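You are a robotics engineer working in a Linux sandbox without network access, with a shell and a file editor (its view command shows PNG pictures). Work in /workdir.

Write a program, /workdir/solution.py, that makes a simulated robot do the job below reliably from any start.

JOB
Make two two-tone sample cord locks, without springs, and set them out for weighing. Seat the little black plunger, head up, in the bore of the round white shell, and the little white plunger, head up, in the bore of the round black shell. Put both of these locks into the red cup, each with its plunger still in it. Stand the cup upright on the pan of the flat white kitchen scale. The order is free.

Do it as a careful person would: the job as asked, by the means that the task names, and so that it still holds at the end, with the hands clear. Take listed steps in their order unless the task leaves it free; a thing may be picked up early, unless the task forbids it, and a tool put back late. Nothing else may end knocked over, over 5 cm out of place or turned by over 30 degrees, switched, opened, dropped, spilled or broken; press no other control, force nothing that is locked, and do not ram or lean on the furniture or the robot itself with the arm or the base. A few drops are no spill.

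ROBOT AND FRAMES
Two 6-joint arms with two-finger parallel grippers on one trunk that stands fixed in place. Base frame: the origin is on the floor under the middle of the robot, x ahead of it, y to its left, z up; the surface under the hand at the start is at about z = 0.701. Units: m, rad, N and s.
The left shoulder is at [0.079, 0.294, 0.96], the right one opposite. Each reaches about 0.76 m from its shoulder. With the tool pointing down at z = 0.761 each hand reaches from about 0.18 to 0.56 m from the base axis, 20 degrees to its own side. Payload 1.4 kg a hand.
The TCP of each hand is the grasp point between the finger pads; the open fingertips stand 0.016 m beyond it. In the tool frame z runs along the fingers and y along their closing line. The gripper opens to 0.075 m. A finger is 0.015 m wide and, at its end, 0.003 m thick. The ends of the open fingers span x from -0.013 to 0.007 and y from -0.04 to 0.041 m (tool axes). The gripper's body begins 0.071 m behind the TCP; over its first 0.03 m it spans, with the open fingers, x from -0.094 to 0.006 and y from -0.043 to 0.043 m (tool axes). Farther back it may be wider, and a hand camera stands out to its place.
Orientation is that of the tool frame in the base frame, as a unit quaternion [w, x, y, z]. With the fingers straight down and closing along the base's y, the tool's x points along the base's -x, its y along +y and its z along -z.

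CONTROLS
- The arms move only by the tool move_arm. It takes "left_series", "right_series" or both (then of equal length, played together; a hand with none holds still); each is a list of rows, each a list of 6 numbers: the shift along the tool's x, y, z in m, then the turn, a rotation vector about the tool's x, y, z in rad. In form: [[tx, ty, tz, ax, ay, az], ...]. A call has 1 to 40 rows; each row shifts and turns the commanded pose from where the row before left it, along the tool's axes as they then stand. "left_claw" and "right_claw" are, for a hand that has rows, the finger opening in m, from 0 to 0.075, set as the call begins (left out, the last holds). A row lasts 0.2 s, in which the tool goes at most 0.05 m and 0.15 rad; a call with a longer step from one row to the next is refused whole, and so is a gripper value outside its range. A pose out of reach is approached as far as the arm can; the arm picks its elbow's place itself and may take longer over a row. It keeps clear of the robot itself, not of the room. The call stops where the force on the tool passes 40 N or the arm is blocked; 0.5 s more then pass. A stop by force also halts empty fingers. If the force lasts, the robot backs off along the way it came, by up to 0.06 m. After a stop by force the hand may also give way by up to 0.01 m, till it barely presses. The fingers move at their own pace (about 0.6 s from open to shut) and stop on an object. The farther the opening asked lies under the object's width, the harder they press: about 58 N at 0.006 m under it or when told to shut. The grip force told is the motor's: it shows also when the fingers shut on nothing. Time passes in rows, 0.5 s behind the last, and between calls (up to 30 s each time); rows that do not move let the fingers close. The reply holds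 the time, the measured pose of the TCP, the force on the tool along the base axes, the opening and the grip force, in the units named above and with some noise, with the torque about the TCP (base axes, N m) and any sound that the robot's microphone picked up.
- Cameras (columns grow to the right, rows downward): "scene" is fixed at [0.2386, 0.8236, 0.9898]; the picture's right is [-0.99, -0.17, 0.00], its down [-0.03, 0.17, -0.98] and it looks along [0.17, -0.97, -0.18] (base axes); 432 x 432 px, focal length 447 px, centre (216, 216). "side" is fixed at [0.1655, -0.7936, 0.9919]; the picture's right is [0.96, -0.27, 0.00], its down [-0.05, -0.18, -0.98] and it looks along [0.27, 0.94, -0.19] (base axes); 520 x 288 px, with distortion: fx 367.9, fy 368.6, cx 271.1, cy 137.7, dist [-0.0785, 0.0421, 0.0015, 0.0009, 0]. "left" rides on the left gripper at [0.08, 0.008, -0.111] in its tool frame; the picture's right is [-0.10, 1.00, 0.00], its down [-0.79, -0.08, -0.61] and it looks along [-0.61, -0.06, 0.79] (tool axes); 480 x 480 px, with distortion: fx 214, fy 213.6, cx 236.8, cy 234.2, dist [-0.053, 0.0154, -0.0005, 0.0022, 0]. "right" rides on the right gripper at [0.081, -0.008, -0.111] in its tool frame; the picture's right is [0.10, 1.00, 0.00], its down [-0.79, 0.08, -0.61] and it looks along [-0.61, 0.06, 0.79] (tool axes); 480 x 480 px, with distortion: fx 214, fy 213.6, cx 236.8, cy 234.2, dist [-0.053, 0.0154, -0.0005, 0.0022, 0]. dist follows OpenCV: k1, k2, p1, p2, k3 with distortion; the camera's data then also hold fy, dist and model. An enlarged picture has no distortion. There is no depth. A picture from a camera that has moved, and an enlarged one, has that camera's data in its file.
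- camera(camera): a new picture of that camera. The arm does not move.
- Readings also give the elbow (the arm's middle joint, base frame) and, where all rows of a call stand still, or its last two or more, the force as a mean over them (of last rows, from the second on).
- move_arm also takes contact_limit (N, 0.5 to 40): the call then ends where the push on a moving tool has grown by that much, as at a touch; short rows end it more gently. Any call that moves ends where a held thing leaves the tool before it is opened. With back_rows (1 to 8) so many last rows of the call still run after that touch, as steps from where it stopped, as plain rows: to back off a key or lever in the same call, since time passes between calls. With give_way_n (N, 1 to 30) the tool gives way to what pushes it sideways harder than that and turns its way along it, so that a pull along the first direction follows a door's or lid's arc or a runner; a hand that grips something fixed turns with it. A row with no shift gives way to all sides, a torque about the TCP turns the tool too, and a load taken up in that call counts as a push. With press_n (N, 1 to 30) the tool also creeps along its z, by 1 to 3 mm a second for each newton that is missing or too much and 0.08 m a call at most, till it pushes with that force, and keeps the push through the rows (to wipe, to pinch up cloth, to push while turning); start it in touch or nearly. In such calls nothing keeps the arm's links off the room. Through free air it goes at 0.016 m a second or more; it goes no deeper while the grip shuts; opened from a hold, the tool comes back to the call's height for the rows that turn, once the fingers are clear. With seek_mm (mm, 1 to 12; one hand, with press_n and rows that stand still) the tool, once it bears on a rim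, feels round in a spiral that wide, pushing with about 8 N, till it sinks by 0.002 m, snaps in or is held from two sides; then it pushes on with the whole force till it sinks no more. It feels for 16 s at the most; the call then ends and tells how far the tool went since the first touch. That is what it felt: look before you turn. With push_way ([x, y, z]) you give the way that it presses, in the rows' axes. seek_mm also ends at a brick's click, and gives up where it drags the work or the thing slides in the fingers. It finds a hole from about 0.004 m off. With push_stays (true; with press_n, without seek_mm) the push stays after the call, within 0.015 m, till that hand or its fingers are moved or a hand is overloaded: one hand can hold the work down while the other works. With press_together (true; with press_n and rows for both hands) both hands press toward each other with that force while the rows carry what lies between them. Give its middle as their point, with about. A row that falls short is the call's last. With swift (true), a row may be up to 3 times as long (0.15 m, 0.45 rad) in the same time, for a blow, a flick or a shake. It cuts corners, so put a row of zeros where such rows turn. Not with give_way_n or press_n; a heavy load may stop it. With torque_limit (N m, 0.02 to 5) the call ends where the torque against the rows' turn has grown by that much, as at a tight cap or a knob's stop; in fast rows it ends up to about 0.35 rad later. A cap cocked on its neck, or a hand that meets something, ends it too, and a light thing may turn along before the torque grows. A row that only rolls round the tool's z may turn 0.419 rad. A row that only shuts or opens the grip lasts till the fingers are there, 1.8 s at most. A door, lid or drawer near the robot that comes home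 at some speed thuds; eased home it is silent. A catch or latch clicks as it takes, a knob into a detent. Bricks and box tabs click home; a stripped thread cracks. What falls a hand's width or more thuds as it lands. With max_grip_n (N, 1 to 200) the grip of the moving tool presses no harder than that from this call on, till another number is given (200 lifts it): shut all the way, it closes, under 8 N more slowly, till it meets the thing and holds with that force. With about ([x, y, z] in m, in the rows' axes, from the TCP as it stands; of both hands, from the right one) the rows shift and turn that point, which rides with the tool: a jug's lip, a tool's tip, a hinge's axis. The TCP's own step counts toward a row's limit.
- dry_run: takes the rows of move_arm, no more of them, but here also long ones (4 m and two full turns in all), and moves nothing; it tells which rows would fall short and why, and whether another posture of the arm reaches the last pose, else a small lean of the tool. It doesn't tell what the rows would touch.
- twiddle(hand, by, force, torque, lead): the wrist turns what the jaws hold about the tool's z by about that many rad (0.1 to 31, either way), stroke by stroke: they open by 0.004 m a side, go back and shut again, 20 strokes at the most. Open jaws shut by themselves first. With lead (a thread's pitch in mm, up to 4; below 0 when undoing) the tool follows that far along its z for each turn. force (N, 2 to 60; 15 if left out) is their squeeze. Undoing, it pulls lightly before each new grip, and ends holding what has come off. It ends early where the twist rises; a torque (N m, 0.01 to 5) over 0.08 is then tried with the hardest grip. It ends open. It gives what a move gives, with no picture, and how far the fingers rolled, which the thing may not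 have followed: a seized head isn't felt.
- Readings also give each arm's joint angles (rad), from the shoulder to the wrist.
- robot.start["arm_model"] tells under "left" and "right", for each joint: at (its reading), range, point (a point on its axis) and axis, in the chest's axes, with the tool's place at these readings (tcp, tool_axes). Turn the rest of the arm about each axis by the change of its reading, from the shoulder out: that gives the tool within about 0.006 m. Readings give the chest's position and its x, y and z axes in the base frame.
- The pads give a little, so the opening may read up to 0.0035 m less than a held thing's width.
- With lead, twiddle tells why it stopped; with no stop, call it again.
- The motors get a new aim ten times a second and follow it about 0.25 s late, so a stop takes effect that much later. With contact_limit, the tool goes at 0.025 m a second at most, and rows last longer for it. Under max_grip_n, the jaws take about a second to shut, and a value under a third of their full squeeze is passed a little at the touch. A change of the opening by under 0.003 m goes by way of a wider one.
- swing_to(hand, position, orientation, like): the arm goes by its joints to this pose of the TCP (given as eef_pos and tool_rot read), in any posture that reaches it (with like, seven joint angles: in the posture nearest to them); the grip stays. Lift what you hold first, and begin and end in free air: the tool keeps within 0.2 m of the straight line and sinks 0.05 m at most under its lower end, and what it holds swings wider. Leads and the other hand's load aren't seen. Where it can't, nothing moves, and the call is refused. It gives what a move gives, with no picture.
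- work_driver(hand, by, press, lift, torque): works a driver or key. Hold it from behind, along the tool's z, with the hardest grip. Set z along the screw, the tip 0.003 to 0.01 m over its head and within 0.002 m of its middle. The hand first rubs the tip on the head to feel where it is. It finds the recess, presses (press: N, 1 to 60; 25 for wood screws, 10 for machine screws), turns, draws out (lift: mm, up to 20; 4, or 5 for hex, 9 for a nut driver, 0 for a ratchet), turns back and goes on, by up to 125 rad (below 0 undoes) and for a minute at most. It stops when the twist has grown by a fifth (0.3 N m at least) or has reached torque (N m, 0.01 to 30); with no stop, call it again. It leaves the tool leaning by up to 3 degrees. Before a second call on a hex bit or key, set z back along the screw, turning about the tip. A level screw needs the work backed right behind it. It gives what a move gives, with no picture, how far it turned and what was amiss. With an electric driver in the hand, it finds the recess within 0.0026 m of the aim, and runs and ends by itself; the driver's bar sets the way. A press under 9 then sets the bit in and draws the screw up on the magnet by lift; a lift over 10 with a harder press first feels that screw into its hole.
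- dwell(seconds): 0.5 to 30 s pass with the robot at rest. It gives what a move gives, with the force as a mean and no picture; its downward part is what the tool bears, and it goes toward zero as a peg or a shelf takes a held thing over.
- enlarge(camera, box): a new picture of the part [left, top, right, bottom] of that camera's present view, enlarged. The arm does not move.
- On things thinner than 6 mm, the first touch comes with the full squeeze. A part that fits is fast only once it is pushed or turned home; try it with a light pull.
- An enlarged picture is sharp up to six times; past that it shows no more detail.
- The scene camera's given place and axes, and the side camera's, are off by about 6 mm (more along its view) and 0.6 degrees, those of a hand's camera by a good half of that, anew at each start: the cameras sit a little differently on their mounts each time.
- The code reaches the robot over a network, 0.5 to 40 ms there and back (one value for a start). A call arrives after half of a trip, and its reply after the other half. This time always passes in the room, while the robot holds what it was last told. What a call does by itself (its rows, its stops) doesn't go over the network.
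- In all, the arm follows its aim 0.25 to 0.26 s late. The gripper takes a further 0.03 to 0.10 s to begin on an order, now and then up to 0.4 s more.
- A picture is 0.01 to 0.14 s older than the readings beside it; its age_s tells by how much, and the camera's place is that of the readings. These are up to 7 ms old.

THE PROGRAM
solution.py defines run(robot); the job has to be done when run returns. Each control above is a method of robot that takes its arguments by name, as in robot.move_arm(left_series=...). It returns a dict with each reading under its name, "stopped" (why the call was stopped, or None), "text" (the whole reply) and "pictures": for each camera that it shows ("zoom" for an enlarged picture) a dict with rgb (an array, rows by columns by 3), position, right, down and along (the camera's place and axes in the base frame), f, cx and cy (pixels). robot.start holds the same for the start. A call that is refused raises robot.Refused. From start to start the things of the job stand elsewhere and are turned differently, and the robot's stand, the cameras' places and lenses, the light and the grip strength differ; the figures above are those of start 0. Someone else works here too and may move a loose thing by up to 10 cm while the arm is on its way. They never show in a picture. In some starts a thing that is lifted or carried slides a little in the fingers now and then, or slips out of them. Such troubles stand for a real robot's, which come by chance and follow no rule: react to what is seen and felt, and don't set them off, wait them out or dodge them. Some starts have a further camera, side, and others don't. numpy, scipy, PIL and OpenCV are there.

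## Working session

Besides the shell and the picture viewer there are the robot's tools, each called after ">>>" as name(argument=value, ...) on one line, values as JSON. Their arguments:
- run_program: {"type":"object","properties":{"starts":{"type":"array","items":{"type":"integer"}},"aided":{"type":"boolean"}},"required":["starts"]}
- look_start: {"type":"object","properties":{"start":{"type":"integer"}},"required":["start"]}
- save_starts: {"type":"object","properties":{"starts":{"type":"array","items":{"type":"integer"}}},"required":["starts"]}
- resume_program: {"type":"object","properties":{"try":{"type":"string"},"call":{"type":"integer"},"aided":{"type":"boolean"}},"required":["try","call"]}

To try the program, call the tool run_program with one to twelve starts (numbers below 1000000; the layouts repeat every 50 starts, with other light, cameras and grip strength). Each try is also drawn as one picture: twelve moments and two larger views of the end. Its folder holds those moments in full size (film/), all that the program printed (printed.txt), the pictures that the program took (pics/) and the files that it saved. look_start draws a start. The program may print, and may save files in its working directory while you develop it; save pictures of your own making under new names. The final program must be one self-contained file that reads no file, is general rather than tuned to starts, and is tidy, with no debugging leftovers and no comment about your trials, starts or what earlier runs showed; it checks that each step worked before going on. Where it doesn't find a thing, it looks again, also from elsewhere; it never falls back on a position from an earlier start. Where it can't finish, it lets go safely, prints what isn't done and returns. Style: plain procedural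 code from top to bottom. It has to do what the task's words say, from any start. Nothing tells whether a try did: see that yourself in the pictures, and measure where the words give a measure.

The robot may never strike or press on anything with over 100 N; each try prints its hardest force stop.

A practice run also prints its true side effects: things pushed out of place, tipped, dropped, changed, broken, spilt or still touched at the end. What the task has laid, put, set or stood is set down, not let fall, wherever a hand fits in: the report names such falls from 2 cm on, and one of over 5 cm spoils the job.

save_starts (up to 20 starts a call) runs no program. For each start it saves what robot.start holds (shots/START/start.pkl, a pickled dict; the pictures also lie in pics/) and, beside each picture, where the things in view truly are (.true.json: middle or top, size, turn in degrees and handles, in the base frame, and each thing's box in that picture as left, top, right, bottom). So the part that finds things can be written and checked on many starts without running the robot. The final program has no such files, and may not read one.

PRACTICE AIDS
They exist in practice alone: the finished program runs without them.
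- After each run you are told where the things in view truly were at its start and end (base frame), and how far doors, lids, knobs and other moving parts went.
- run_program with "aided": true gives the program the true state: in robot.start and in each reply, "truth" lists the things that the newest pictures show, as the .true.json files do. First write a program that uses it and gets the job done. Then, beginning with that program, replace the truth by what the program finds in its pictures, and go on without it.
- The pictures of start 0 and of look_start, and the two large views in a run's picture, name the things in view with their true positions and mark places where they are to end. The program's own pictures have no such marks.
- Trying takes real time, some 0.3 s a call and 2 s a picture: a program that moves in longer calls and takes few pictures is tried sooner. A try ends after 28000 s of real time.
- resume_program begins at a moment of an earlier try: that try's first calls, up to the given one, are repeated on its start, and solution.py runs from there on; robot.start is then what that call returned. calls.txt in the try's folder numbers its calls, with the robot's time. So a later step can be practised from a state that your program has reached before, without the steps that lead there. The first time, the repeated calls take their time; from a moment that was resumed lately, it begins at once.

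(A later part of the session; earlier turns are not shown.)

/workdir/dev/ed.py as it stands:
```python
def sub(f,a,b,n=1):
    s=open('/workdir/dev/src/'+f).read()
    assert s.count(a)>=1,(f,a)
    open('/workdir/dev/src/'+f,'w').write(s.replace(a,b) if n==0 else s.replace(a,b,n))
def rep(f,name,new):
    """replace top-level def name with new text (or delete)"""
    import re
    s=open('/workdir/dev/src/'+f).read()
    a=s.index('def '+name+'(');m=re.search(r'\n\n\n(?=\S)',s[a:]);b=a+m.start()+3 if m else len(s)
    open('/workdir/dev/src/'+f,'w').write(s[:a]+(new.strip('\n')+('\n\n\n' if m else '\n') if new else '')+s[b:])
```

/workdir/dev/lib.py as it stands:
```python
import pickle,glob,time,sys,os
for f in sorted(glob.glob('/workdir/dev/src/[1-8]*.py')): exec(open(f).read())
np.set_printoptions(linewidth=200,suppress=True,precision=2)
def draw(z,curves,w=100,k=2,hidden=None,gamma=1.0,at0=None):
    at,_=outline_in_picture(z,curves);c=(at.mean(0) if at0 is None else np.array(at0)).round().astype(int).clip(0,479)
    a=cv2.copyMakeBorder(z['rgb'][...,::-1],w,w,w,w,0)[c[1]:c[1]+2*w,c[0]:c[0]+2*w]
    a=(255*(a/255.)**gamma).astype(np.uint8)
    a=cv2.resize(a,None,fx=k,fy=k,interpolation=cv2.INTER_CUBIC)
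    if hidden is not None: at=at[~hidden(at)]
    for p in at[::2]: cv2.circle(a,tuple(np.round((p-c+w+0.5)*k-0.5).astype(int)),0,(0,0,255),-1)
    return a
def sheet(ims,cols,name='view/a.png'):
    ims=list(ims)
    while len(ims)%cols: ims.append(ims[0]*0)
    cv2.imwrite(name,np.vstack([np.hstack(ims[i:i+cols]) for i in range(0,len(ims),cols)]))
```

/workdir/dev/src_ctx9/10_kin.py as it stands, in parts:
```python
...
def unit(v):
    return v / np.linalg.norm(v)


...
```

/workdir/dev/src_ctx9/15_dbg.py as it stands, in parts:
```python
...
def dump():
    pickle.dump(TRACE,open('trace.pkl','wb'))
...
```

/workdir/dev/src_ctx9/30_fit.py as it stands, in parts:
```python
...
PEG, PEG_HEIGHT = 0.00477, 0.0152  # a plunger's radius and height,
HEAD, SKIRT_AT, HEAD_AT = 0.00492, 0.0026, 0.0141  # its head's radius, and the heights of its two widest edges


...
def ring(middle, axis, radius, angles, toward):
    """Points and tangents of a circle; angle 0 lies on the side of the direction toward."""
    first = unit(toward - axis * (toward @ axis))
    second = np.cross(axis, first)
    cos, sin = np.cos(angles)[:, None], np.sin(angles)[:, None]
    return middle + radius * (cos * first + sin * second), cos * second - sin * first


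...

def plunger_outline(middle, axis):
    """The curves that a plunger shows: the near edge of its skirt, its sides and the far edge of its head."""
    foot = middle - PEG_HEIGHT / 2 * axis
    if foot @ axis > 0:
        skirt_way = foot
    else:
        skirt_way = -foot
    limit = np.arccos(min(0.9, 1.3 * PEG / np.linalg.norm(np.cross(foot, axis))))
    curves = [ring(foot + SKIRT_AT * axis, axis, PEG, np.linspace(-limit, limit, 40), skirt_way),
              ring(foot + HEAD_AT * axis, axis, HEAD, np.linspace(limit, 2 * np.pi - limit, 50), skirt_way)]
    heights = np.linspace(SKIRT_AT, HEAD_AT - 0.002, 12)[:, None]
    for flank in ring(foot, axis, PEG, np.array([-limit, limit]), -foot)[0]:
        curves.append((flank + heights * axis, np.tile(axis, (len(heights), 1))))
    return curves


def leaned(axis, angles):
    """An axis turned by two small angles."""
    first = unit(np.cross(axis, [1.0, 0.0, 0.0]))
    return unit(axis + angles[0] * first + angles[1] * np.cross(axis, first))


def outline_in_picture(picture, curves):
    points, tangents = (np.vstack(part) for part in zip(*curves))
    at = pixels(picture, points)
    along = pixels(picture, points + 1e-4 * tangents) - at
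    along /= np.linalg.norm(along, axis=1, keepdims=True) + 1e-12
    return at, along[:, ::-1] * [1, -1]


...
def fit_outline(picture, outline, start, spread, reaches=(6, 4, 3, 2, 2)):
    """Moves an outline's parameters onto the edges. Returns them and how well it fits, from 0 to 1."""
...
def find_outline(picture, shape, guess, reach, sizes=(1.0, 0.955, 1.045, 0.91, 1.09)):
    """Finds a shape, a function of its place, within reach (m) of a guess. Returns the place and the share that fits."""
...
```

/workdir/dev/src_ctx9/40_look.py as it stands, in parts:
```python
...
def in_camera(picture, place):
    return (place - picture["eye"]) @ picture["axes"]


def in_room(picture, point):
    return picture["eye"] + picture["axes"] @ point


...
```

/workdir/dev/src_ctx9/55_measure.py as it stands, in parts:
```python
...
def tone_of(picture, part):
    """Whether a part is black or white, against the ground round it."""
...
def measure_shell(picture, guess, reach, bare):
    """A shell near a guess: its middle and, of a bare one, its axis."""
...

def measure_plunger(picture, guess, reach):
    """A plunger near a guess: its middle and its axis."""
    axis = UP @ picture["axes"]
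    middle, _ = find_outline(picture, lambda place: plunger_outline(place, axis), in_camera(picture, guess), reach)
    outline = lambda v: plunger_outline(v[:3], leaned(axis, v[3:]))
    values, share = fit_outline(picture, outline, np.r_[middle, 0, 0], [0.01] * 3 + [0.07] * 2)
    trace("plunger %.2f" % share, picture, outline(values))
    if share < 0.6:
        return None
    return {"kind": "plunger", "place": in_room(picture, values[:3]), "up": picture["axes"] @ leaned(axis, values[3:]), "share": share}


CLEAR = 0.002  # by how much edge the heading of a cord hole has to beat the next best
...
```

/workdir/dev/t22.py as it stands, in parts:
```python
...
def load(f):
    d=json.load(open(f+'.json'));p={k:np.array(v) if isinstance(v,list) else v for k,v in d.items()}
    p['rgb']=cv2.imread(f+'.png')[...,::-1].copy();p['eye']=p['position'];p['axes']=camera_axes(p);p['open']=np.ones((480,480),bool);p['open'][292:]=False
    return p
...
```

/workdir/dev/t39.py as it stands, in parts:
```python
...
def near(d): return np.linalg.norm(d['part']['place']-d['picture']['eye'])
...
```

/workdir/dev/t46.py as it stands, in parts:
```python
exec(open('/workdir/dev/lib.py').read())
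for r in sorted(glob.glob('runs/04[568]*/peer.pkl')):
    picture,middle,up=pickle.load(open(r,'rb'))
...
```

View /workdir/view/a.png

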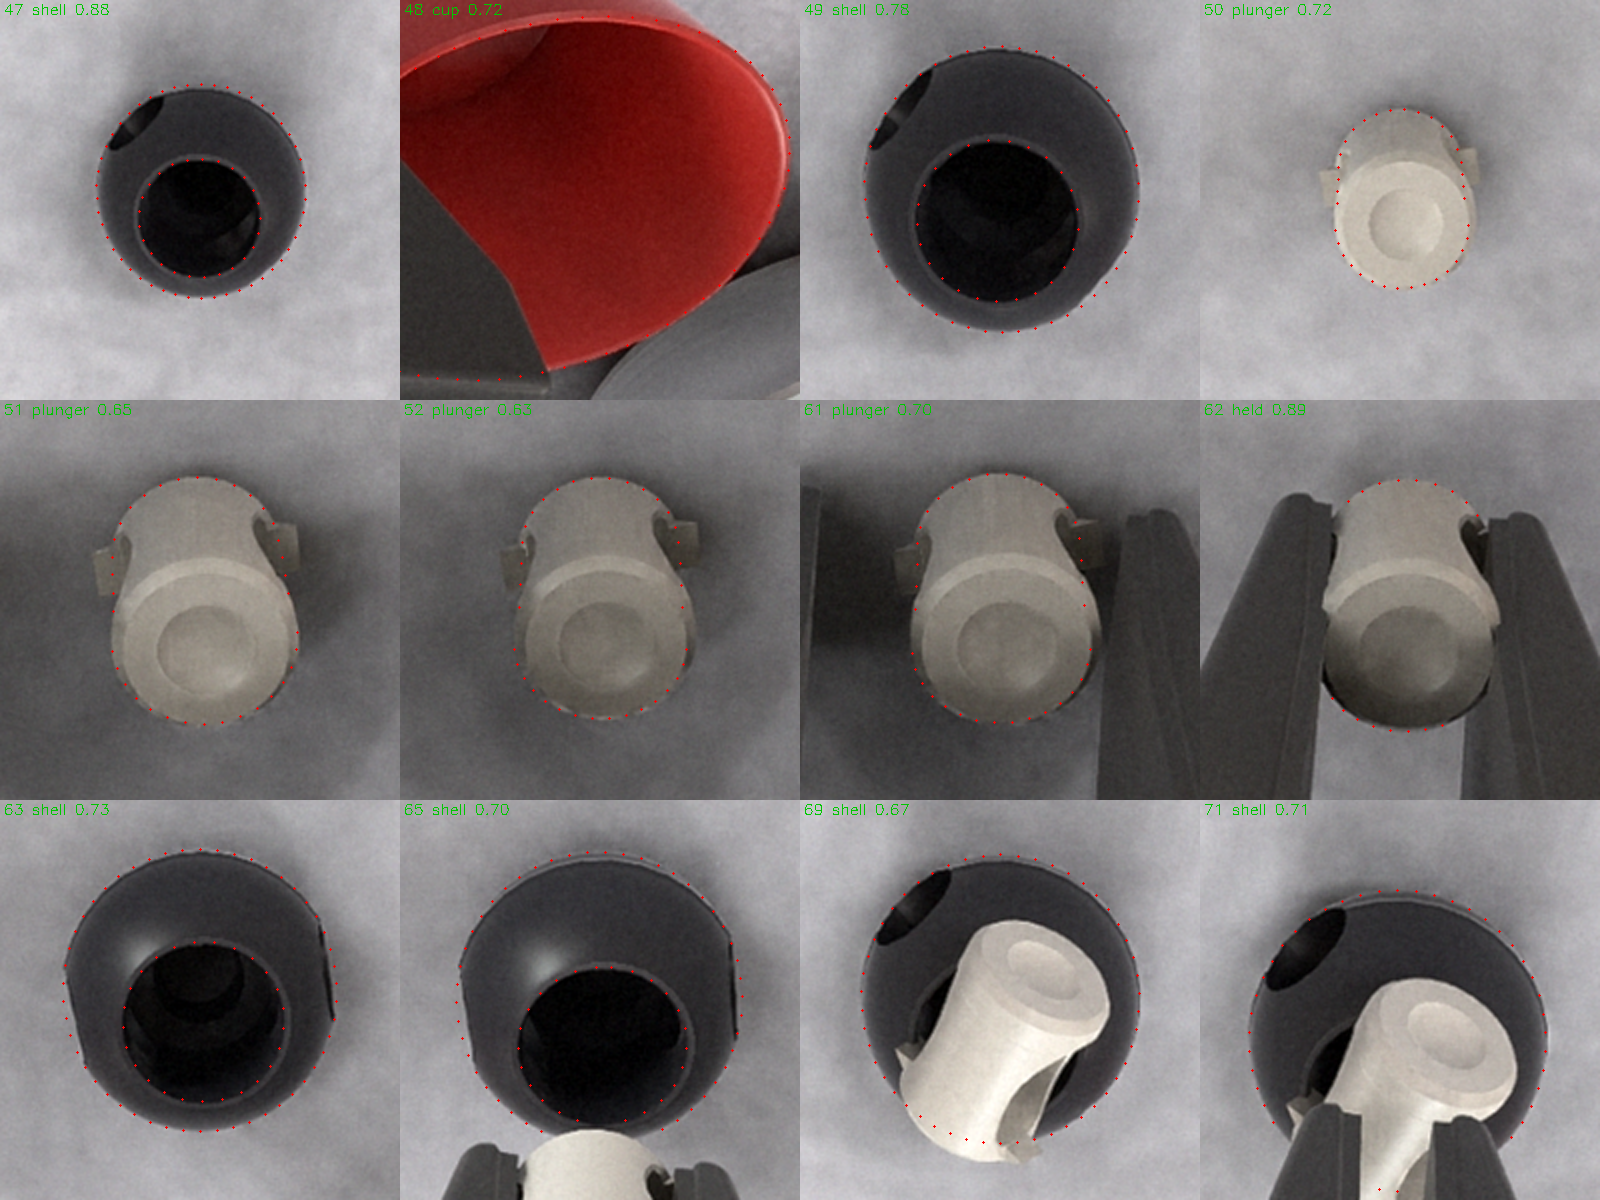

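```bash
cd /workdir; cat > dev/t51.py <<'E'
exec(open('/workdir/dev/lib.py').read())
def trace(*a): pass
D=[]
for r in sorted(glob.glob('runs/04[68]_start*')+glob.glob('runs/050_start*')):
    T=pickle.load(open(r+'/trace.pkl','rb'))
    for i,t in enumerate(T):
        k=t['kind'].split()
        if k[0] not in('plunger','shell') or len(k)>2 or float(k[1])<0.6: continue
        p=t['picture']
        if p['eye'][2]>0.945: continue
        d=p['axes']@ray(p,t['at'][:150].mean(0));g=p['eye']+d*(0.709-p['eye'][2])/d[2]
        D.append(dict(run=r[5:],i=i,kind=k[0],share=float(k[1]),picture=p,guess=g,at=t['at']))
print(len(D))
for d in D:
    p=d['picture']
    m=measure_plunger(p,d['guess'],0.005) if d['kind']=='plunger' else measure_shell(p,d['guess'],0.005,len(d['at'])>160)
    d['fit']=m
    if m: d['tone']=tone_of(p,m)
    p.pop('field',None);p.pop('channels',None)
pickle.dump(D,open('/tmp/near.pkl','wb'))
E
time python3 dev/t51.py; cat > dev/t52.py <<'E'
import pickle,numpy as np,itertools
D=[d for d in pickle.load(open('/tmp/near.pkl','rb')) if d['fit']]
for r,g in itertools.groupby(D,lambda d:d['run']):
    o=r[2:3]+r[9:]+': '
    for k,h in itertools.groupby(g,lambda d:(d['kind'],tuple(np.round(d['guess'][:2]/0.04)))):
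        h=list(h)
        if k[0]=='plunger': o+=' P'+h[0]['tone'][0]+'['+' '.join('%d'%round(1000*d['fit']['place'][2]-708.6)+('?' if d['fit']['share']<0.72 else '') for d in h)+']'
        else: z=[1000*d['fit']['place'][2]-709.2 for d in h];o+=' s%d'%round(np.median(z))
    print(o)
E
python3 dev/t52.py
```

```text
1575
617:  s-2 Pw[-14 2 2 0 1 2 2 2 2 2 3 3] s-2 s-1 Pb[3 2 2 -1 1 2 2 2] s-1 s-1 s-2
618:  s-5 Pw[-6 -6 -7 -6 -5? -5 -4] s-4 s2 Pb[4 5] s2 s3 Pb[4 0 -1 4 4] s3
619:  s2 Pw[-9 -6 4 -6 3 5? 5 6 4] s1 s0 s0 s1 s0 Pb[7 7] s0 s-6 Pb[-4 -6 -7 -7 -6] s2
620:  s1 Pw[3 4] s1 s3 Pw[3 4 4 4 5 5 4 4 5 5 4] s3 s2 s-4 Pb[-4 -7 -4 -5 -4? -6] s-5 s3
6327:  s-1 s-1 Pw[-4] Pw[-2] Pw[-1 -1 -1 -2? 0? -1] s-2 s-3 s-2 Pb[-1 -1 -1 -2 -2 -2 -1] s-2
6516:  s-1 Pw[-9 1 -4 0 0 0 1] s-1 s0 Pb[2] Pb[4] Pb[3] Pb[4 4 5 5] s-1
8131:  s-2 s-6 Pw[-6 -7 -15] Pw[-11 -9 -8 -10 -10 -9 -7 -8 -9] Pw[-9] s-6 s-1 s-1 s-1 s-1 s-1 s-1 s-6 Pb[-6 -6 -6 -8 -7? -5? -6 -6 -8 -8 -6 -6] s-6 s-1
821:  s-2 Pw[-5 -5 -4 -4 -4 -3 -2] s-1 s-5 s-3 s-3 Pb[-2 -3 -3 -3 -3 -2? -2?] s-3 s-2 s-1
823:  s-1 Pw[-4] Pw[-5] s-1 s-2 s-3 Pw[-3 -4 -3 -3 -3] s-2 s-1 s-1 Pb[2 2 2 1 0 1 2 1 1] s-1 s-1 s-2
824:  s1 Pw[-4 -2 5 5 5 6 7] s2 s2 s2 Pb[5 3 3 2 2 3 3 3 3] s3 s3 s2 s3 s3
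825:  s-2 Pw[-4 -5 -4 -4 -4 -3 -3] s-3 s-4 s-3 s4 s0 s-2 s-2 Pb[-1 -2 -4 -4 -4 -4] s-2 s-2 s1
826:  s0 s-4 Pw[-4 -4 -4 -4 -3? -2 -2 -3 -3 -2] s-4 s0 s0 Pb[1 2 3 2 1 2 2 3 1] s0
828:  s-3 Pw[1] s-3 s0 Pw[-3 -11 -1 0 0 0 1 0] s-1 s1 Pb[1 0 -1 -2 -2 -1 0] s0 s-1
829:  s-4 Pw[-2 2 0 1 -1 1] s-2 s-4 s-3 Pb[-2 -3 -3] Pb[-4 -4 -3] Pb[-2] Pb[-3] s-4
830:  s-5 Pw[-16 -5 -13 -4? -2? -2? -2?] s-3 s-4 Pb[0 -2 -2 -3 -3 -3 -2] s-3 s-4 s-4 s-4 s-3 s-4 s-2 s-2
832:  s-2 s-4 Pw[-5 -7 -6 -7 -7 -6 -5 -5] s-5 s-4 s-5 s-5 s-6 s-6 s-3 s-6 s-4 s2 s-1 Pb[5] Pb[5 5] Pb[2 4] Pb[4 5 5] s-1
0127:  s-1 s-2 Pw[-11 -3 -2 -2 -2 -2 -1 -1] s-2 s-2 s-1 Pb[0 0]
015:  s-3 Pw[-11] Pw[-10] Pw[-11] Pw[-5?] Pw[-1?] Pw[-1? 0 -1] s-3 s-5 Pb[-3 -5 -5 -6 -6 -6 -6 -6 -6] s-3
016:  s1 Pw[-9 2 -7 2 3 3] s0 s1 Pb[6 5 6 5 6 7? 7? 8?] s1 s0 s1
0231:  s4 s-4 Pw[-2 -4 -9 -7 -5 -4 -5 -6 -6] s2 s5 s-3 Pb[-2 -4? -3 -5 -4? -4? -3? -3?] s5
037:  s2 Pw[6 5] s2 s-2 Pw[-14 -3 -3 -2 -2 -2] s-3 s5 s2 Pb[4 3 3 2 3 3 4 3] s2
038:  s-3 Pw[-5 -4 -5 -5 -4 -3 -3] s-3 s-4 s-4 s-5 s-2 Pb[-5 -6 -2 -4 -6 -4 -3? -2 -2] s-3
039:  s-3 Pw[-5 -7 -6? -5? -6? -5? -4? -4?] s-5 s7 s-2 Pb[-2 -3] s-2 s-3 s-1 s-6 Pb[-3 -4 -4 -4] s-5 s12
040:  s1 Pw[-3 0 4 3 4 3 4] s2 s0 Pb[3 2 3 2 3 3 3] s-1
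041:  s3 Pw[-7 -9 0 0 0 1 2] s2 s2 s1 Pb[1 2 2 1 0 0] s1
042:  s-6 Pw[-12 -16 -8] s-4 s-6 Pw[-17? -7? -13? -13? -10 -12? -14? -15? -15? -15? -16? -15?] s-6 s-7 s-4 s-3 Pb[1 1] s1 s-7
043:  s-1 Pw[0 0 0 0 1 1 1] s0 s-2 Pb[2 1 3 1 0 2 2 2] s-1
044:  s-1 Pw[-1 0 -2 -1? -5? -3? 0? 1?] s-3 s-5 s-5 s-5 s-3 Pb[1 1 2] s-4 s-3 s-4 Pb[0 0 0 0 1] s-4 s-4
real	5m13.401s
user	4m5.619s
sys	1m2.868s
```

```bash
cd /workdir; cat > dev/t53.py <<'E'
exec(open('/workdir/dev/lib.py').read())
import itertools
D=[d for d in pickle.load(open('/tmp/near.pkl','rb')) if d['fit'] and d['kind']=='plunger']
# groups: one approach
n=0
for k,g in itertools.groupby(D,lambda d:(d['run'],d['tone'])):
    g=list(g);z=[1000*d['fit']['place'][2]-708.6 for d in g];ref=np.median(z[-3:])
    if k==('050_start42','white'): ref=-6
    for d,zz in zip(g,z): d.update(ref=ref,err=zz-ref,group=n)
    n+=1
pickle.dump(D,open('/tmp/pl.pkl','wb'))
ims=[]
bad=[d for d in D if d['err']<-6.5][::2][:12];good=[d for d in D if abs(d['err'])<1 and d['picture']['eye'][2]<0.84][::25][:6]
for d in bad+good:
    p=d['picture'];m=d['fit'];cur=plunger_outline(in_camera(p,m['place']),m['up']@p['axes']);at=outline_in_picture(p,cur)[0]
    w=int(np.ptp(at,axis=0).max()*0.62);k=260/(2*w);c=at.mean(0).round().astype(int)
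    a=cv2.copyMakeBorder(p['rgb'][...,::-1],w,w,w,w,0)[c[1]:c[1]+2*w,c[0]:c[0]+2*w].astype(float)
    lo,hi=np.percentile(a,[1,99.5]);a=np.clip((a-lo)/(hi-lo)*255,0,255).astype(np.uint8)
    a=cv2.resize(a,(260,260),interpolation=cv2.INTER_CUBIC)
    for q in at[::4]: cv2.circle(a,tuple(np.round((q-c+w+0.5)*k-0.5).astype(int).tolist()),1,(0,0,255),-1)
    cv2.putText(a,f"{d['run'][9:]} {d['i']} {d['err']:.0f} {m['share']:.2f}",(3,14),0,0.5,(0,200,0),1);ims.append(a)
sheet(ims,6);print(len(D),sum(d['err']<-5 for d in D))
E
python3 dev/t53.py
```

```text
440 35
```

View /workdir/view/a.png

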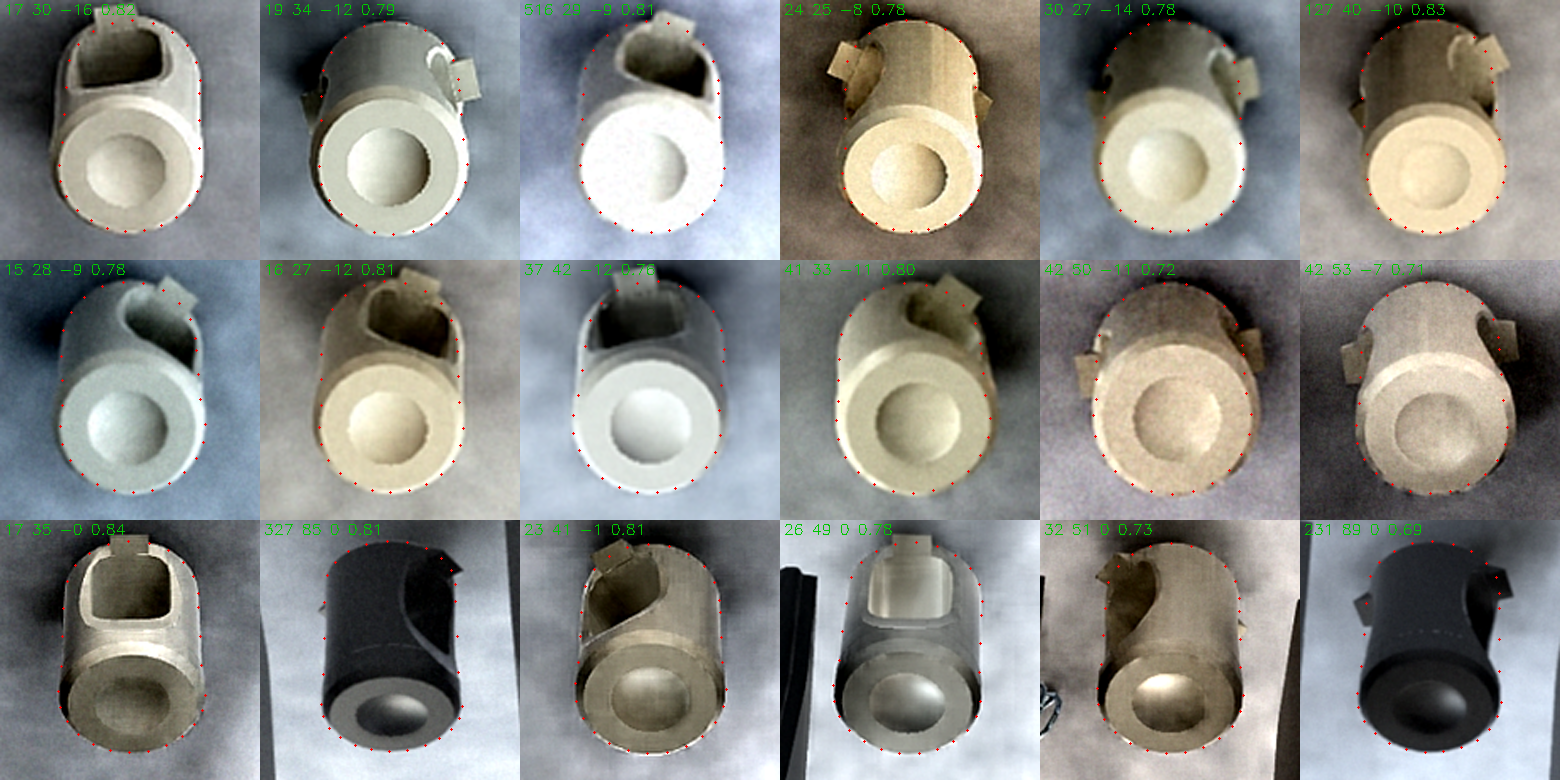

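```bash
cd /workdir; cat > dev/t54.py <<'E'
exec(open('/workdir/dev/lib.py').read())
D=pickle.load(open('/tmp/pl.pkl','rb'))
good=[d for d in D if abs(d['err'])<1.2 and d['fit']['share']>0.75 and d['picture']['eye'][2]<0.85][::2]
R=[]
circle=np.linspace(0,2*np.pi,50,endpoint=False)
for d in good:
    p=d['picture'];m=d['fit'];mid=in_camera(p,m['place']);ax=m['up']@p['axes'];foot=mid-PEG_HEIGHT/2*ax
    def out(v): return [ring(foot+v[0]*ax,ax,v[1],circle,-foot),ring(foot+v[0]*ax,ax,v[2],circle[::2],-foot)]
    v,s=max((fit_outline(p,out,[z,0.0043,0.0025],[0.001]*3,(3,2,2)) for z in(0.0146,0.015,0.0154)),key=lambda f:f[1])
    def out2(w): return [ring(foot+w[0]*ax,ax,HEAD,np.linspace(-1,1,30),-foot)]
    w,s2=max((fit_outline(p,out2,[z],[0.001],(2,2)) for z in(0.0138,0.0144)),key=lambda f:f[1])
    R.append([d['tone']=='white',*(1000*v),s,1000*w[0],s2])
R=np.array(R)
for t in(0,1): print(t,(R[:,0]==t).sum(),np.percentile(R[R[:,0]==t,1:],[20,50,80],axis=0))
E
python3 dev/t54.py
```

```text
0 44 [[14.88  4.23  2.46  0.51 14.14  0.42]
 [14.97  4.27  2.48  0.6  14.34  0.56]
 [15.06  4.36  2.55  0.71 14.45  0.65]]
1 34 [[15.05  4.21  2.48  0.66 14.5   0.4 ]
 [15.18  4.22  2.49  0.69 14.72  0.6 ]
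 [15.33  4.25  2.51  0.74 14.91  0.78]]
```

```bash
cd /workdir; cat > dev/t55.py <<'E'
exec(open('/workdir/dev/lib.py').read())
import itertools
def trace(*a): pass
D=pickle.load(open('/tmp/pl.pkl','rb'))
G=dict(skirt=0.0026,peg=0.00477,head=0.00492,head_at=0.0144,face=0.00425,top=0.01505,dimple=0.00249)
def full(middle, axis, g=G):
    foot = middle - PEG_HEIGHT / 2 * axis
    way = foot if foot @ axis > 0 else -foot
    limit = np.arccos(min(0.9, 1.3 * PEG / np.linalg.norm(np.cross(foot, axis))))
    circle=np.linspace(0,2*np.pi,60,endpoint=False)
    curves = [ring(foot + g['skirt'] * axis, axis, g['peg'], np.linspace(-limit, limit, 40), way),
              ring(foot + g['head_at'] * axis, axis, g['head'], np.linspace(limit, 2 * np.pi - limit, 40), way),
              ring(foot + g['top'] * axis, axis, g['face'], circle, way),ring(foot + g['top'] * axis, axis, g['dimple'], circle[::2], way)]
    heights = np.linspace(g['skirt'], g['head_at'] - 0.0023, 12)[:, None]
    for flank in ring(foot, axis, g['peg'], np.array([-limit, limit]), -foot)[0]:
        curves.append((flank + heights * axis, np.tile(axis, (len(heights), 1))))
    return curves
if __name__=='__main__':
  good=[d for d in D if abs(d['err'])<1.2 and d['fit']['share']>0.72 and d['picture']['eye'][2]<0.89][::3]
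  for it in range(3):
    R=[]
    for d in good:
        p=d['picture'];m=d['fit'];mid=in_camera(p,m['place']);ax=m['up']@p['axes']
        v,s=fit_outline(p,lambda v:full(v[:3],leaned(ax,v[3:])),np.r_[mid,0,0],[0.01]*3+[0.07]*2,(3,2,2))
        keys=list(G)
        w,s2=fit_outline(p,lambda w:full(v[:3],leaned(ax,v[3:]),dict(zip(keys,w))),list(G.values()),[0.0003]*7,(2,2))
        R.append([d['tone']=='white',*(1000*w),s,1000*(np.linalg.norm(v[:3])-np.linalg.norm(mid))])
    R=np.array(R)
    for t in(0,1): print(t,(R[:,0]==t).sum(),np.median(R[R[:,0]==t,1:],axis=0))
    G.update(zip(G,(np.median(R[R[:,0]==1,1:8],axis=0)+np.median(R[R[:,0]==0,1:8],axis=0))/2000))
  print(G)
E
time python3 dev/t55.py
```

```text
0 45 [ 2.58  4.75  4.96 14.26  4.32 15.15  2.51  0.67  0.98]
1 36 [ 2.64  4.78  4.95 14.12  4.27 15.08  2.52  0.71  0.56]
0 45 [ 2.56  4.74  4.95 14.19  4.31 15.14  2.5   0.69  0.64]
1 36 [ 2.67  4.78  4.97 14.14  4.29 15.12  2.53  0.75  1.15]
0 45 [ 2.57  4.74  4.96 14.2   4.31 15.15  2.5   0.69  0.65]
1 36 [ 2.68  4.78  4.97 14.13  4.3  15.13  2.53  0.75  1.2 ]
{'skirt': np.float64(0.0026287152394736247), 'peg': np.float64(0.004762297642158562), 'head': np.float64(0.0049624979423318226), 'head_at': np.float64(0.014161151487951745), 'face': np.float64(0.004303966523892954), 'top': np.float64(0.015138187518870791), 'dimple': np.float64(0.0025141086593428873)}
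real	0m17.436s
user	0m16.778s
sys	0m0.800s
```

```bash
cd /workdir; cat > dev/t56.py <<'E'
__name__='x'
exec(open('/workdir/dev/t55.py').read())
G.update(skirt=0.0026,peg=0.00477,head=0.00495,head_at=0.01415,face=0.0043,top=0.01514,dimple=0.00251)
def A(picture, guess, reach):
    axis = UP @ picture["axes"]
    middle, _ = find_outline(picture, lambda place: full(place, axis), in_camera(picture, guess), reach)
    return fit_outline(picture, lambda v: full(v[:3], leaned(axis, v[3:])), np.r_[middle, 0, 0], [0.01] * 3 + [0.07] * 2,(3,2,2))
def B(picture, guess, reach):
    axis = UP @ picture["axes"]
    middle, _ = find_outline(picture, lambda place: full(place, axis), in_camera(picture, guess), reach,(1.0,0.94,1.06))
    outline=lambda v: full(v[:3], leaned(axis, v[3:]))
    return max((fit_outline(picture, outline, np.r_[middle*size, 0, 0], [0.01] * 3 + [0.07] * 2,(3,2,2,2)) for size in(1.0,0.96,1.04)),key=lambda f:f[1])
rng=np.random.default_rng(0)
f=eval(sys.argv[1]);t=time.time()
for d in D:
    p=d['picture'];ray_=unit(d['fit']['place']-p['eye']);g=d['fit']['place']+ray_*(d['err']/1000/-ray_[2])
    g=g+ray_*rng.normal(0,0.006)+rng.normal(0,0.0015,3)
    v,s=f(p,g,0.008);d['new']=1000*in_room(p,v[:3])[2]-708.6;d['s']=s
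    p.pop('field',None);p.pop('channels',None)
print('time',(time.time()-t)/len(D))
E=[]
for k,g in itertools.groupby(D,lambda d:d['group']):
    g=list(g);ref=np.median([d['new'] for d in g])
    e=[d['new']-ref for d in g];E+=[(d['tone']=='white',x,d['s'],d['new']-d['ref']) for d,x in zip(g,e)]
    if np.abs(e).max()>3.5: print(g[0]['run'][9:],g[0]['tone'],g[0]['i'],' '.join('%.0f(%.0f)'%(d['new'],100*d['s']) for d in g))
E=np.array(E)
for t in(0,1): e=E[E[:,0]==t];print(t,len(e),(np.abs(e[:,1])>3.5).sum(),np.percentile(e[:,2],[0,2,10,50,90]),'bias',np.median(e[:,3]))
E
(python3 dev/t56.py A > /tmp/a.txt &  python3 dev/t56.py B > /tmp/b.txt; wait); cat /tmp/a.txt /tmp/b.txt
```

```text
time 0.433024875684218
19 black 63 8(78) 7(76) -5(78) -6(79) -7(82) -7(81) -7(80)
131 white 26 -2(61) -7(70) -7(70) -9(69) -9(77) -7(67) -9(70) -9(68) -8(66) -7(60) -8(74) -8(65) -10(73)
131 black 88 0(65) -4(63) -1(65) -4(59) -4(55) -6(67) -2(56) -5(59) -7(62) -9(72) -6(71) -6(75)
26 black 85 4(66) 2(68) 7(64) 2(70) 2(71) 2(66) 1(66) 3(66) 2(66)
28 white 39 4(72) -0(81) -0(85) -1(80) 0(80) -1(83) 0(85) 0(74) 0(77)
29 black 81 -1(76) -3(76) 1(67) -4(73) -4(72) -3(66) -3(70) -4(72)
231 black 82 3(65) -1(55) -0(60) -5(65) -5(65) -5(63) -4(64) -4(67)
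37 white 33 8(76) 7(73) -3(75) -3(82) -4(73) -4(71) -3(72) -3(72)
0 205 8 [0.55 0.57 0.62 0.67 0.75] bias -0.21795577834780033
1 235 4 [0.53 0.56 0.62 0.71 0.8 ] bias -0.5368158701232915
time 0.3760941369967027
19 black 63 8(78) 7(77) -5(78) -6(79) -7(82) -7(82) -7(80)
231 black 82 -3(75) -5(64) -0(60) -5(65) -5(60) -5(63) -4(65) -4(67)
37 white 33 5(82) 5(82) -3(76) -3(83) -4(74) -4(71) -3(72) -3(72)
40 white 34 -1(80) -0(79) 3(79) 3(82) 3(79) 3(78) 3(74)
0 205 3 [0.57 0.6  0.63 0.69 0.76] bias -0.3983215946891505
1 235 3 [0.57 0.61 0.68 0.75 0.82] bias -1.018408402385944
```

```bash
cd /workdir; cat > dev/t57.py <<'E'
__name__='x'
exec(open('/workdir/dev/t56.py').read().split('rng=')[0])
# survey pictures: old against new share
R=[];runs=sorted(glob.glob('runs/048_start*')+glob.glob('runs/050_start*'))[int(sys.argv[1])::2]
for r in runs:
    T=pickle.load(open(r+'/trace.pkl','rb'))
    for i,t in enumerate(T):
        k=t['kind'].split()
        if 'plunger' not in k or k[0]!='no': continue
        p=t['picture'];at=t['at'][-100:];d=p['axes']@ray(p,[240,240]);d2=p['axes']@ray(p,at.mean(0))
        g=p['eye']+d2*(0.709-p['eye'][2])/d2[2]
        v,s=B(p,g,0.005);p.pop('field',None);p.pop('channels',None)
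        R.append(dict(run=r,i=i,old=float(k[-1]),new=s,im=draw(p,full(v[:3],leaned(UP@p['axes'],v[3:])),w=50,k=1,gamma=0.7),z=in_room(p,v[:3])[2],dist=np.linalg.norm(v[:3])))
pickle.dump(R,open('/tmp/s%s.pkl'%sys.argv[1],'wb'))
E
(python3 dev/t57.py 0 & python3 dev/t57.py 1; wait); cat > dev/t58.py <<'E'
exec(open('/workdir/dev/lib.py').read())
R=pickle.load(open('/tmp/s0.pkl','rb'))+pickle.load(open('/tmp/s1.pkl','rb'));print(len(R))
R.sort(key=lambda r:-r['new'])
print(np.histogram([r['new'] for r in R],np.arange(0.1,0.95,0.05)))
S=[r for r in R if 0.42<r['new']<0.62 or (r['old']>0.6 and r['new']<0.62)];print(len(S));ims=[]
for r in S[:120]:
    im=r['im'].copy();cv2.putText(im,'%d/%d'%(100*r['new'],100*r['old']),(2,11),0,0.4,(0,255,0),1);ims.append(im)
sheet(ims,15)
E
python3 dev/t58.py
```

```text
621
(array([ 65, 117, 151,  92,  52,  21,   0,   0,   0,   0,   6,  17,  31,  29,  14,   2]), array([0.1 , 0.15, 0.2 , 0.25, 0.3 , 0.35, 0.4 , 0.45, 0.5 , 0.55, 0.6 , 0.65, 0.7 , 0.75, 0.8 , 0.85, 0.9 ]))
2
```

View /workdir/view/a.png

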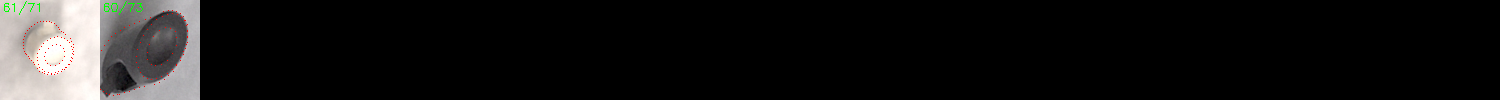

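```bash
cd /workdir; cat > dev/t59.py <<'E'
__name__='x'
exec(open('/workdir/dev/t56.py').read().split('rng=')[0])
import re
runs=sorted(glob.glob('runs/048_start*')+glob.glob('runs/050_start*'));ims=[]
for r in runs:
    T=pickle.load(open(r+'/trace.pkl','rb'));o=r[14:]+': '
    for i,t in enumerate(T):
        if not t['kind'].startswith('held') or len(t['at'])>113 or len(t['at'])<30: continue
        p=t['picture']
        line=[l for l in open(r+'/log.txt') if '#%d '%i in l and ' held ' in l][0]
        n=[float(x) for x in re.findall(r'-?\d+\.?\d*',line.split('held')[1])]
        if n[2]<15.0 and len(t['at'])>80: continue
        # old fit in camera frame: refit the old outline to the stored points
        ax0=UP@p['axes'];c=t['at'].mean(0)
        old=least_squares(lambda v:np.linalg.norm(outline_in_picture(p,plunger_outline(v[:3],leaned(ax0,v[3:])))[0][None]-t['at'][:,None],axis=2).min(axis=1),np.r_[ray(p,c)*0.15,0,0],x_scale=[.001,.001,.005,.05,.05])
        if old.cost>10: o+=' x';continue
        v0=old.x;outline=lambda v: full(v[:3], leaned(ax0, v[3:]))
        v,s=max((fit_outline(p,outline,np.r_[v0[:3]*k,v0[3:]],[0.01]*3+[0.07]*2,(4,3,2,2)) for k in(1,0.96,1.04)),key=lambda f:f[1])
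        o+='  %s %+.1f (%.2f) lean %.0f/%.0f'%(tone_of(p,dict(kind='plunger',place=in_room(p,v[:3]),up=UP))[0],1000*(np.linalg.norm(v[:3])-np.linalg.norm(v0[:3])),s,57*np.hypot(*v0[3:]),57*np.hypot(*v[3:]))
    print(o)
E
python3 dev/t59.py
```

```text
131:   b +0.4 (0.61) lean 5/5  b +0.2 (0.73) lean 4/6  b +0.2 (0.72) lean 4/6  b +0.8 (0.71) lean 2/4  b +0.5 (0.73) lean 1/3 x
21:   w +0.7 (0.67) lean 1/3  w +1.3 (0.68) lean 2/3  b +1.1 (0.70) lean 2/2 x x
23:  x  w -1.2 (0.72) lean 0/2 x x
24:   w -3.4 (0.74) lean 3/3  w +0.7 (0.76) lean 3/3  b -0.5 (0.65) lean 1/3  b -1.2 (0.69) lean 2/3
25:   w +0.1 (0.79) lean 1/2 x  b +1.3 (0.66) lean 6/2  b +4.9 (0.82) lean 4/2
26:   b -0.6 (0.76) lean 1/4  w -0.5 (0.77) lean 2/4  b +0.0 (0.67) lean 2/4  b -0.3 (0.64) lean 2/4
28:  x  b -0.8 (0.63) lean 2/2  b -0.8 (0.60) lean 1/3  b -0.8 (0.66) lean 1/2
29:   b +0.0 (0.68) lean 2/4  b -0.6 (0.72) lean 1/3 x  b +1.2 (0.69) lean 2/4  b +1.3 (0.69) lean 1/3
30:   b +0.8 (0.69) lean 3/4 x  b +0.1 (0.73) lean 2/3  b -0.5 (0.61) lean 2/3  b -0.7 (0.62) lean 2/3
32:   w +0.6 (0.75) lean 2/6 x  w +0.3 (0.73) lean 1/5 x  b +1.2 (0.65) lean 1/3  b +1.4 (0.66) lean 1/3 x
127:   b +0.3 (0.69) lean 2/4  w -0.1 (0.66) lean 1/4  w -0.0 (0.66) lean 1/4
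15:   b +0.5 (0.72) lean 3/4 x  w +0.3 (0.79) lean 3/4  b +1.4 (0.80) lean 1/2  b +1.7 (0.68) lean 1/2
16:   b -5.7 (0.69) lean 4/4 x  b +0.6 (0.59) lean 4/5  b +2.6 (0.72) lean 4/3
231:  x x  b +0.4 (0.70) lean 1/5  b +0.4 (0.72) lean 1/5
37:  x  w +1.0 (0.69) lean 2/2  w +1.2 (0.68) lean 3/2 x x x
38:   w +1.0 (0.60) lean 2/3  w +0.2 (0.63) lean 2/2 x x
39:   b +0.3 (0.72) lean 1/3  w -0.1 (0.79) lean 1/3 x  b +0.2 (0.68) lean 2/2
40:  x x x x
41:  x x  b -1.4 (0.60) lean 1/2 x
42:   w +2.7 (0.57) lean 4/7 x
43:  x x  b -2.3 (0.62) lean 1/3  b -2.1 (0.60) lean 1/2
44:   b +0.7 (0.67) lean 2/2  w +1.1 (0.77) lean 2/2  b +1.6 (0.70) lean 3/4  b +1.2 (0.69) lean 1/2 x
```

```bash
cd /workdir; cat dev/ed.py; cat > /tmp/e1.py <<'E'
exec(open('/workdir/dev/ed.py').read())
sub('30_fit','''HEAD, SKIRT_AT, HEAD_AT = 0.00492, 0.0026, 0.0141  # its head's radius, and the heights of its two widest edges
''','''HEAD, SKIRT_AT, HEAD_AT = 0.00495, 0.0026, 0.0141  # its head's radius, and the heights of its two widest edges
FACE, DIMPLE = 0.0043, 0.0025  # the radii of its top face and of the dimple in it
''')
sub('30_fit','''def plunger_outline(middle, axis):
    """The curves that a plunger shows: the near edge of its skirt, its sides and the far edge of its head."""
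    foot = middle - PEG_HEIGHT / 2 * axis
    if foot @ axis > 0:
        skirt_way = foot
    else:
        skirt_way = -foot
''','''def plunger_outline(middle, axis, face=False):
    """The curves that a plunger shows: the near edge of its skirt, its sides, the far edge of its head and, if asked, its face."""
    foot = middle - PEG_HEIGHT / 2 * axis
    skirt_way = foot if foot @ axis > 0 else -foot
''')
sub('30_fit','''np.linspace(limit, 2 * np.pi - limit, 50), skirt_way)]
''','''np.linspace(limit, 2 * np.pi - limit, 44), skirt_way)]
    if face and foot @ axis < 0:
        circle = np.linspace(0, 2 * np.pi, 60, endpoint=False)
        curves += [ring(foot + PEG_HEIGHT * axis, axis, radius, angles, foot) for radius, angles in ((FACE, circle), (DIMPLE, circle[::2]))]
''')
rep('55_measure','measure_plunger','''def measure_plunger(picture, guess, reach):
    """An upright plunger near a guess: its middle and its axis."""
    axis = UP @ picture["axes"]
    middle, _ = find_outline(picture, lambda place: plunger_outline(place, axis, True), in_camera(picture, guess), reach, (1.0, 0.94, 1.06))
    outline = lambda v: plunger_outline(v[:3], leaned(axis, v[3:]), True)
    fits = [fit_outline(picture, outline, np.r_[middle * size, 0, 0], [0.01] * 3 + [0.07] * 2, (3, 2, 2, 2)) for size in (1.0, 0.96, 1.04)]
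    values, share = max(fits, key=lambda fit: fit[1])
    trace("plunger %.2f" % share, picture, outline(values))
    if share < 0.5:
        return None
    return {"kind": "plunger", "place": in_room(picture, values[:3]), "up": picture["axes"] @ leaned(axis, values[3:]), "share": share}
''')
E
python3 /tmp/e1.py; grep -n '"share"\] *>' dev/src/*.py; for s in 15 43 231; do echo $s; grep "in cup\|depth" runs/050_start$s/log.txt; done;  for s in 24 29 131; do echo $s; grep "in cup\|depth" runs/048_start$s/log.txt; done; ls runs/050_start127/pics | head -30
```

```text
def sub(f,a,b,n=1):
    s=open('/workdir/dev/src/'+f).read()
    assert s.count(a)>=1,(f,a)
    open('/workdir/dev/src/'+f,'w').write(s.replace(a,b) if n==0 else s.replace(a,b,n))
def rep(f,name,new):
    """replace top-level def name with new text (or delete)"""
    import re
    s=open('/workdir/dev/src/'+f).read()
    a=s.index('def '+name+'(');m=re.search(r'\n\n\n(?=\S)',s[a:]);b=a+m.start()+3 if m else len(s)
    open('/workdir/dev/src/'+f,'w').write(s[:a]+(new.strip('\n')+('\n\n\n' if m else '\n') if new else '')+s[b:])
dev/src/65_search.py:121:    calibrate(job, [sighting for sighting in sightings if sighting[3]["share"] > 0.65])
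15
137.6 #64   depth [ -0.4   1.7 -46.1]
314.6 #117   depth [  0.8  -2.9 -40. ]
323.2 #119   in cup black 0.646 [  2.  -18.5   0. ]
323.2 #119   in cup white 0.484 [-8.  -0.5  0. ]
323.2 #119   in cup black 0.212 [ -9.5 -26.    0. ]
323.2 #119   in cup white 0.170 [-13.5 -18.5   0. ]
43
125.8 #61   depth [  0.2   0.4 -45.2]
241.3 #112   depth [ -1.3   0.1 -47.3]
251.4 #114   in cup black 1.744 [18. -4.  0.]
251.4 #114   in cup white 0.487 [-7.5  2.   0. ]
251.4 #114   in cup black 0.155 [16.5 22.   0. ]
251.4 #114   in cup white 0.140 [  6.5 -18.5   0. ]
231
235.7 #70   depth [ -0.9   0.  -46.8]
454.6 #117   depth [ -3.1   0.9 -47.6]
465.2 #119   in cup black 1.753 [16.5  0.5  0. ]
465.2 #119   in cup white 0.674 [-8.5  3.5  0. ]
465.2 #119   in cup black 0.255 [26.5 -9.   0. ]
465.2 #119   in cup white 0.086 [ 4.  21.5  0. ]
24
144.1 #49   depth [  2.3   0.5 -43.6]
251.8 #82   depth [  2.4   0.  -46. ]
261.4 #84   in cup black 1.484 [19.   1.5  0. ]
261.4 #84   in cup white 0.440 [-3.   1.5  0. ]
29
177.8 #72   depth [ -1.1   0.2 -45.1]
318.4 #114   depth [  0.3   1.1 -44.2]
328.8 #116   in cup black 1.579 [16.5 -1.   0. ]
328.8 #116   in cup white 0.156 [-27.5   4.5   0. ]
391.0 #156   in cup black 1.522 [16.  -0.5  0. ]
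391.0 #156   in cup white 0.075 [-27.5   4.    0. ]
131
259.6 #76   depth [  0.8  -2.7 -44.4]
482.5 #128   depth [  3.1   0.3 -40.7]
492.4 #130   in cup black 0.389 [ 4.5 19.   0. ]
492.4 #130   in cup white 0.680 [-7.  3.  0.]
000_left.json
000_left.png
000_right.json
000_right.png
000_scene.json
000_scene.png
000_side.json
000_side.png
003_zoom.json
003_zoom.png
004_zoom.json
004_zoom.png
005_zoom.json
005_zoom.png
006_zoom.json
006_zoom.png
008_zoom.json
008_zoom.png
009_zoom.json
009_zoom.png
010_zoom.json
010_zoom.png
011_zoom.json
011_zoom.png
012_zoom.json
012_zoom.png
013_zoom.json
013_zoom.png
014_zoom.json
014_zoom.pngTraceback (most recent call last):
  File "/tmp/e1.py", line 2, in <module>
    sub('30_fit','''HEAD, SKIRT_AT, HEAD_AT = 0.00492, 0.0026, 0.0141  # its head's radius, and the heights of its two widest edges
    ~~~^^^^^^^^^^^^^^^^^^^^^^^^^^^^^^^^^^^^^^^^^^^^^^^^^^^^^^^^^^^^^^^^^^^^^^^^^^^^^^^^^^^^^^^^^^^^^^^^^^^^^^^^^^^^^^^^^^^^^^^^^^^^
    ''','''HEAD, SKIRT_AT, HEAD_AT = 0.00495, 0.0026, 0.0141  # its head's radius, and the heights of its two widest edges
    ^^^^^^^^^^^^^^^^^^^^^^^^^^^^^^^^^^^^^^^^^^^^^^^^^^^^^^^^^^^^^^^^^^^^^^^^^^^^^^^^^^^^^^^^^^^^^^^^^^^^^^^^^^^^^^^^^^^^^^
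    FACE, DIMPLE = 0.0043, 0.0025  # the radii of its top face and of the dimple in it
    ^^^^^^^^^^^^^^^^^^^^^^^^^^^^^^^^^^^^^^^^^^^^^^^^^^^^^^^^^^^^^^^^^^^^^^^^^^^^^^^^^^
    ''')
    ^^^^
  File "<string>", line 2, in sub
FileNotFoundError: [Errno 2] No such file or directory: '/workdir/dev/src/30_fit'
```

```bash
cd /workdir; sed -i "s#'/workdir/dev/src/'+f#'/workdir/dev/src/'+f.removesuffix('.py')+'.py'#g" dev/ed.py; python3 /tmp/e1.py; sed -i 's/sighting\[3\]\["share"\] > 0.65/sighting[3]["share"] > 0.62/' dev/src/65_search.py; cat > dev/t60.py <<'E'
exec(open('/workdir/dev/lib.py').read())
ims=[]
for r in sorted(glob.glob('runs/048_start*')+glob.glob('runs/050_start*')):
    if not os.path.exists(r+'/peer.pkl'): continue
    p,h,up=pickle.load(open(r+'/peer.pkl','rb'));im=cv2.resize((255*(p['rgb'][70:410,70:410,::-1]/255.)**0.7).astype(np.uint8),(190,190),interpolation=cv2.INTER_AREA)
    cv2.putText(im,r[14:],(2,12),0,0.5,(0,255,0),1);ims.append(im)
sheet(ims,8)
E
python3 dev/t60.py
```

```text
(no output)
```

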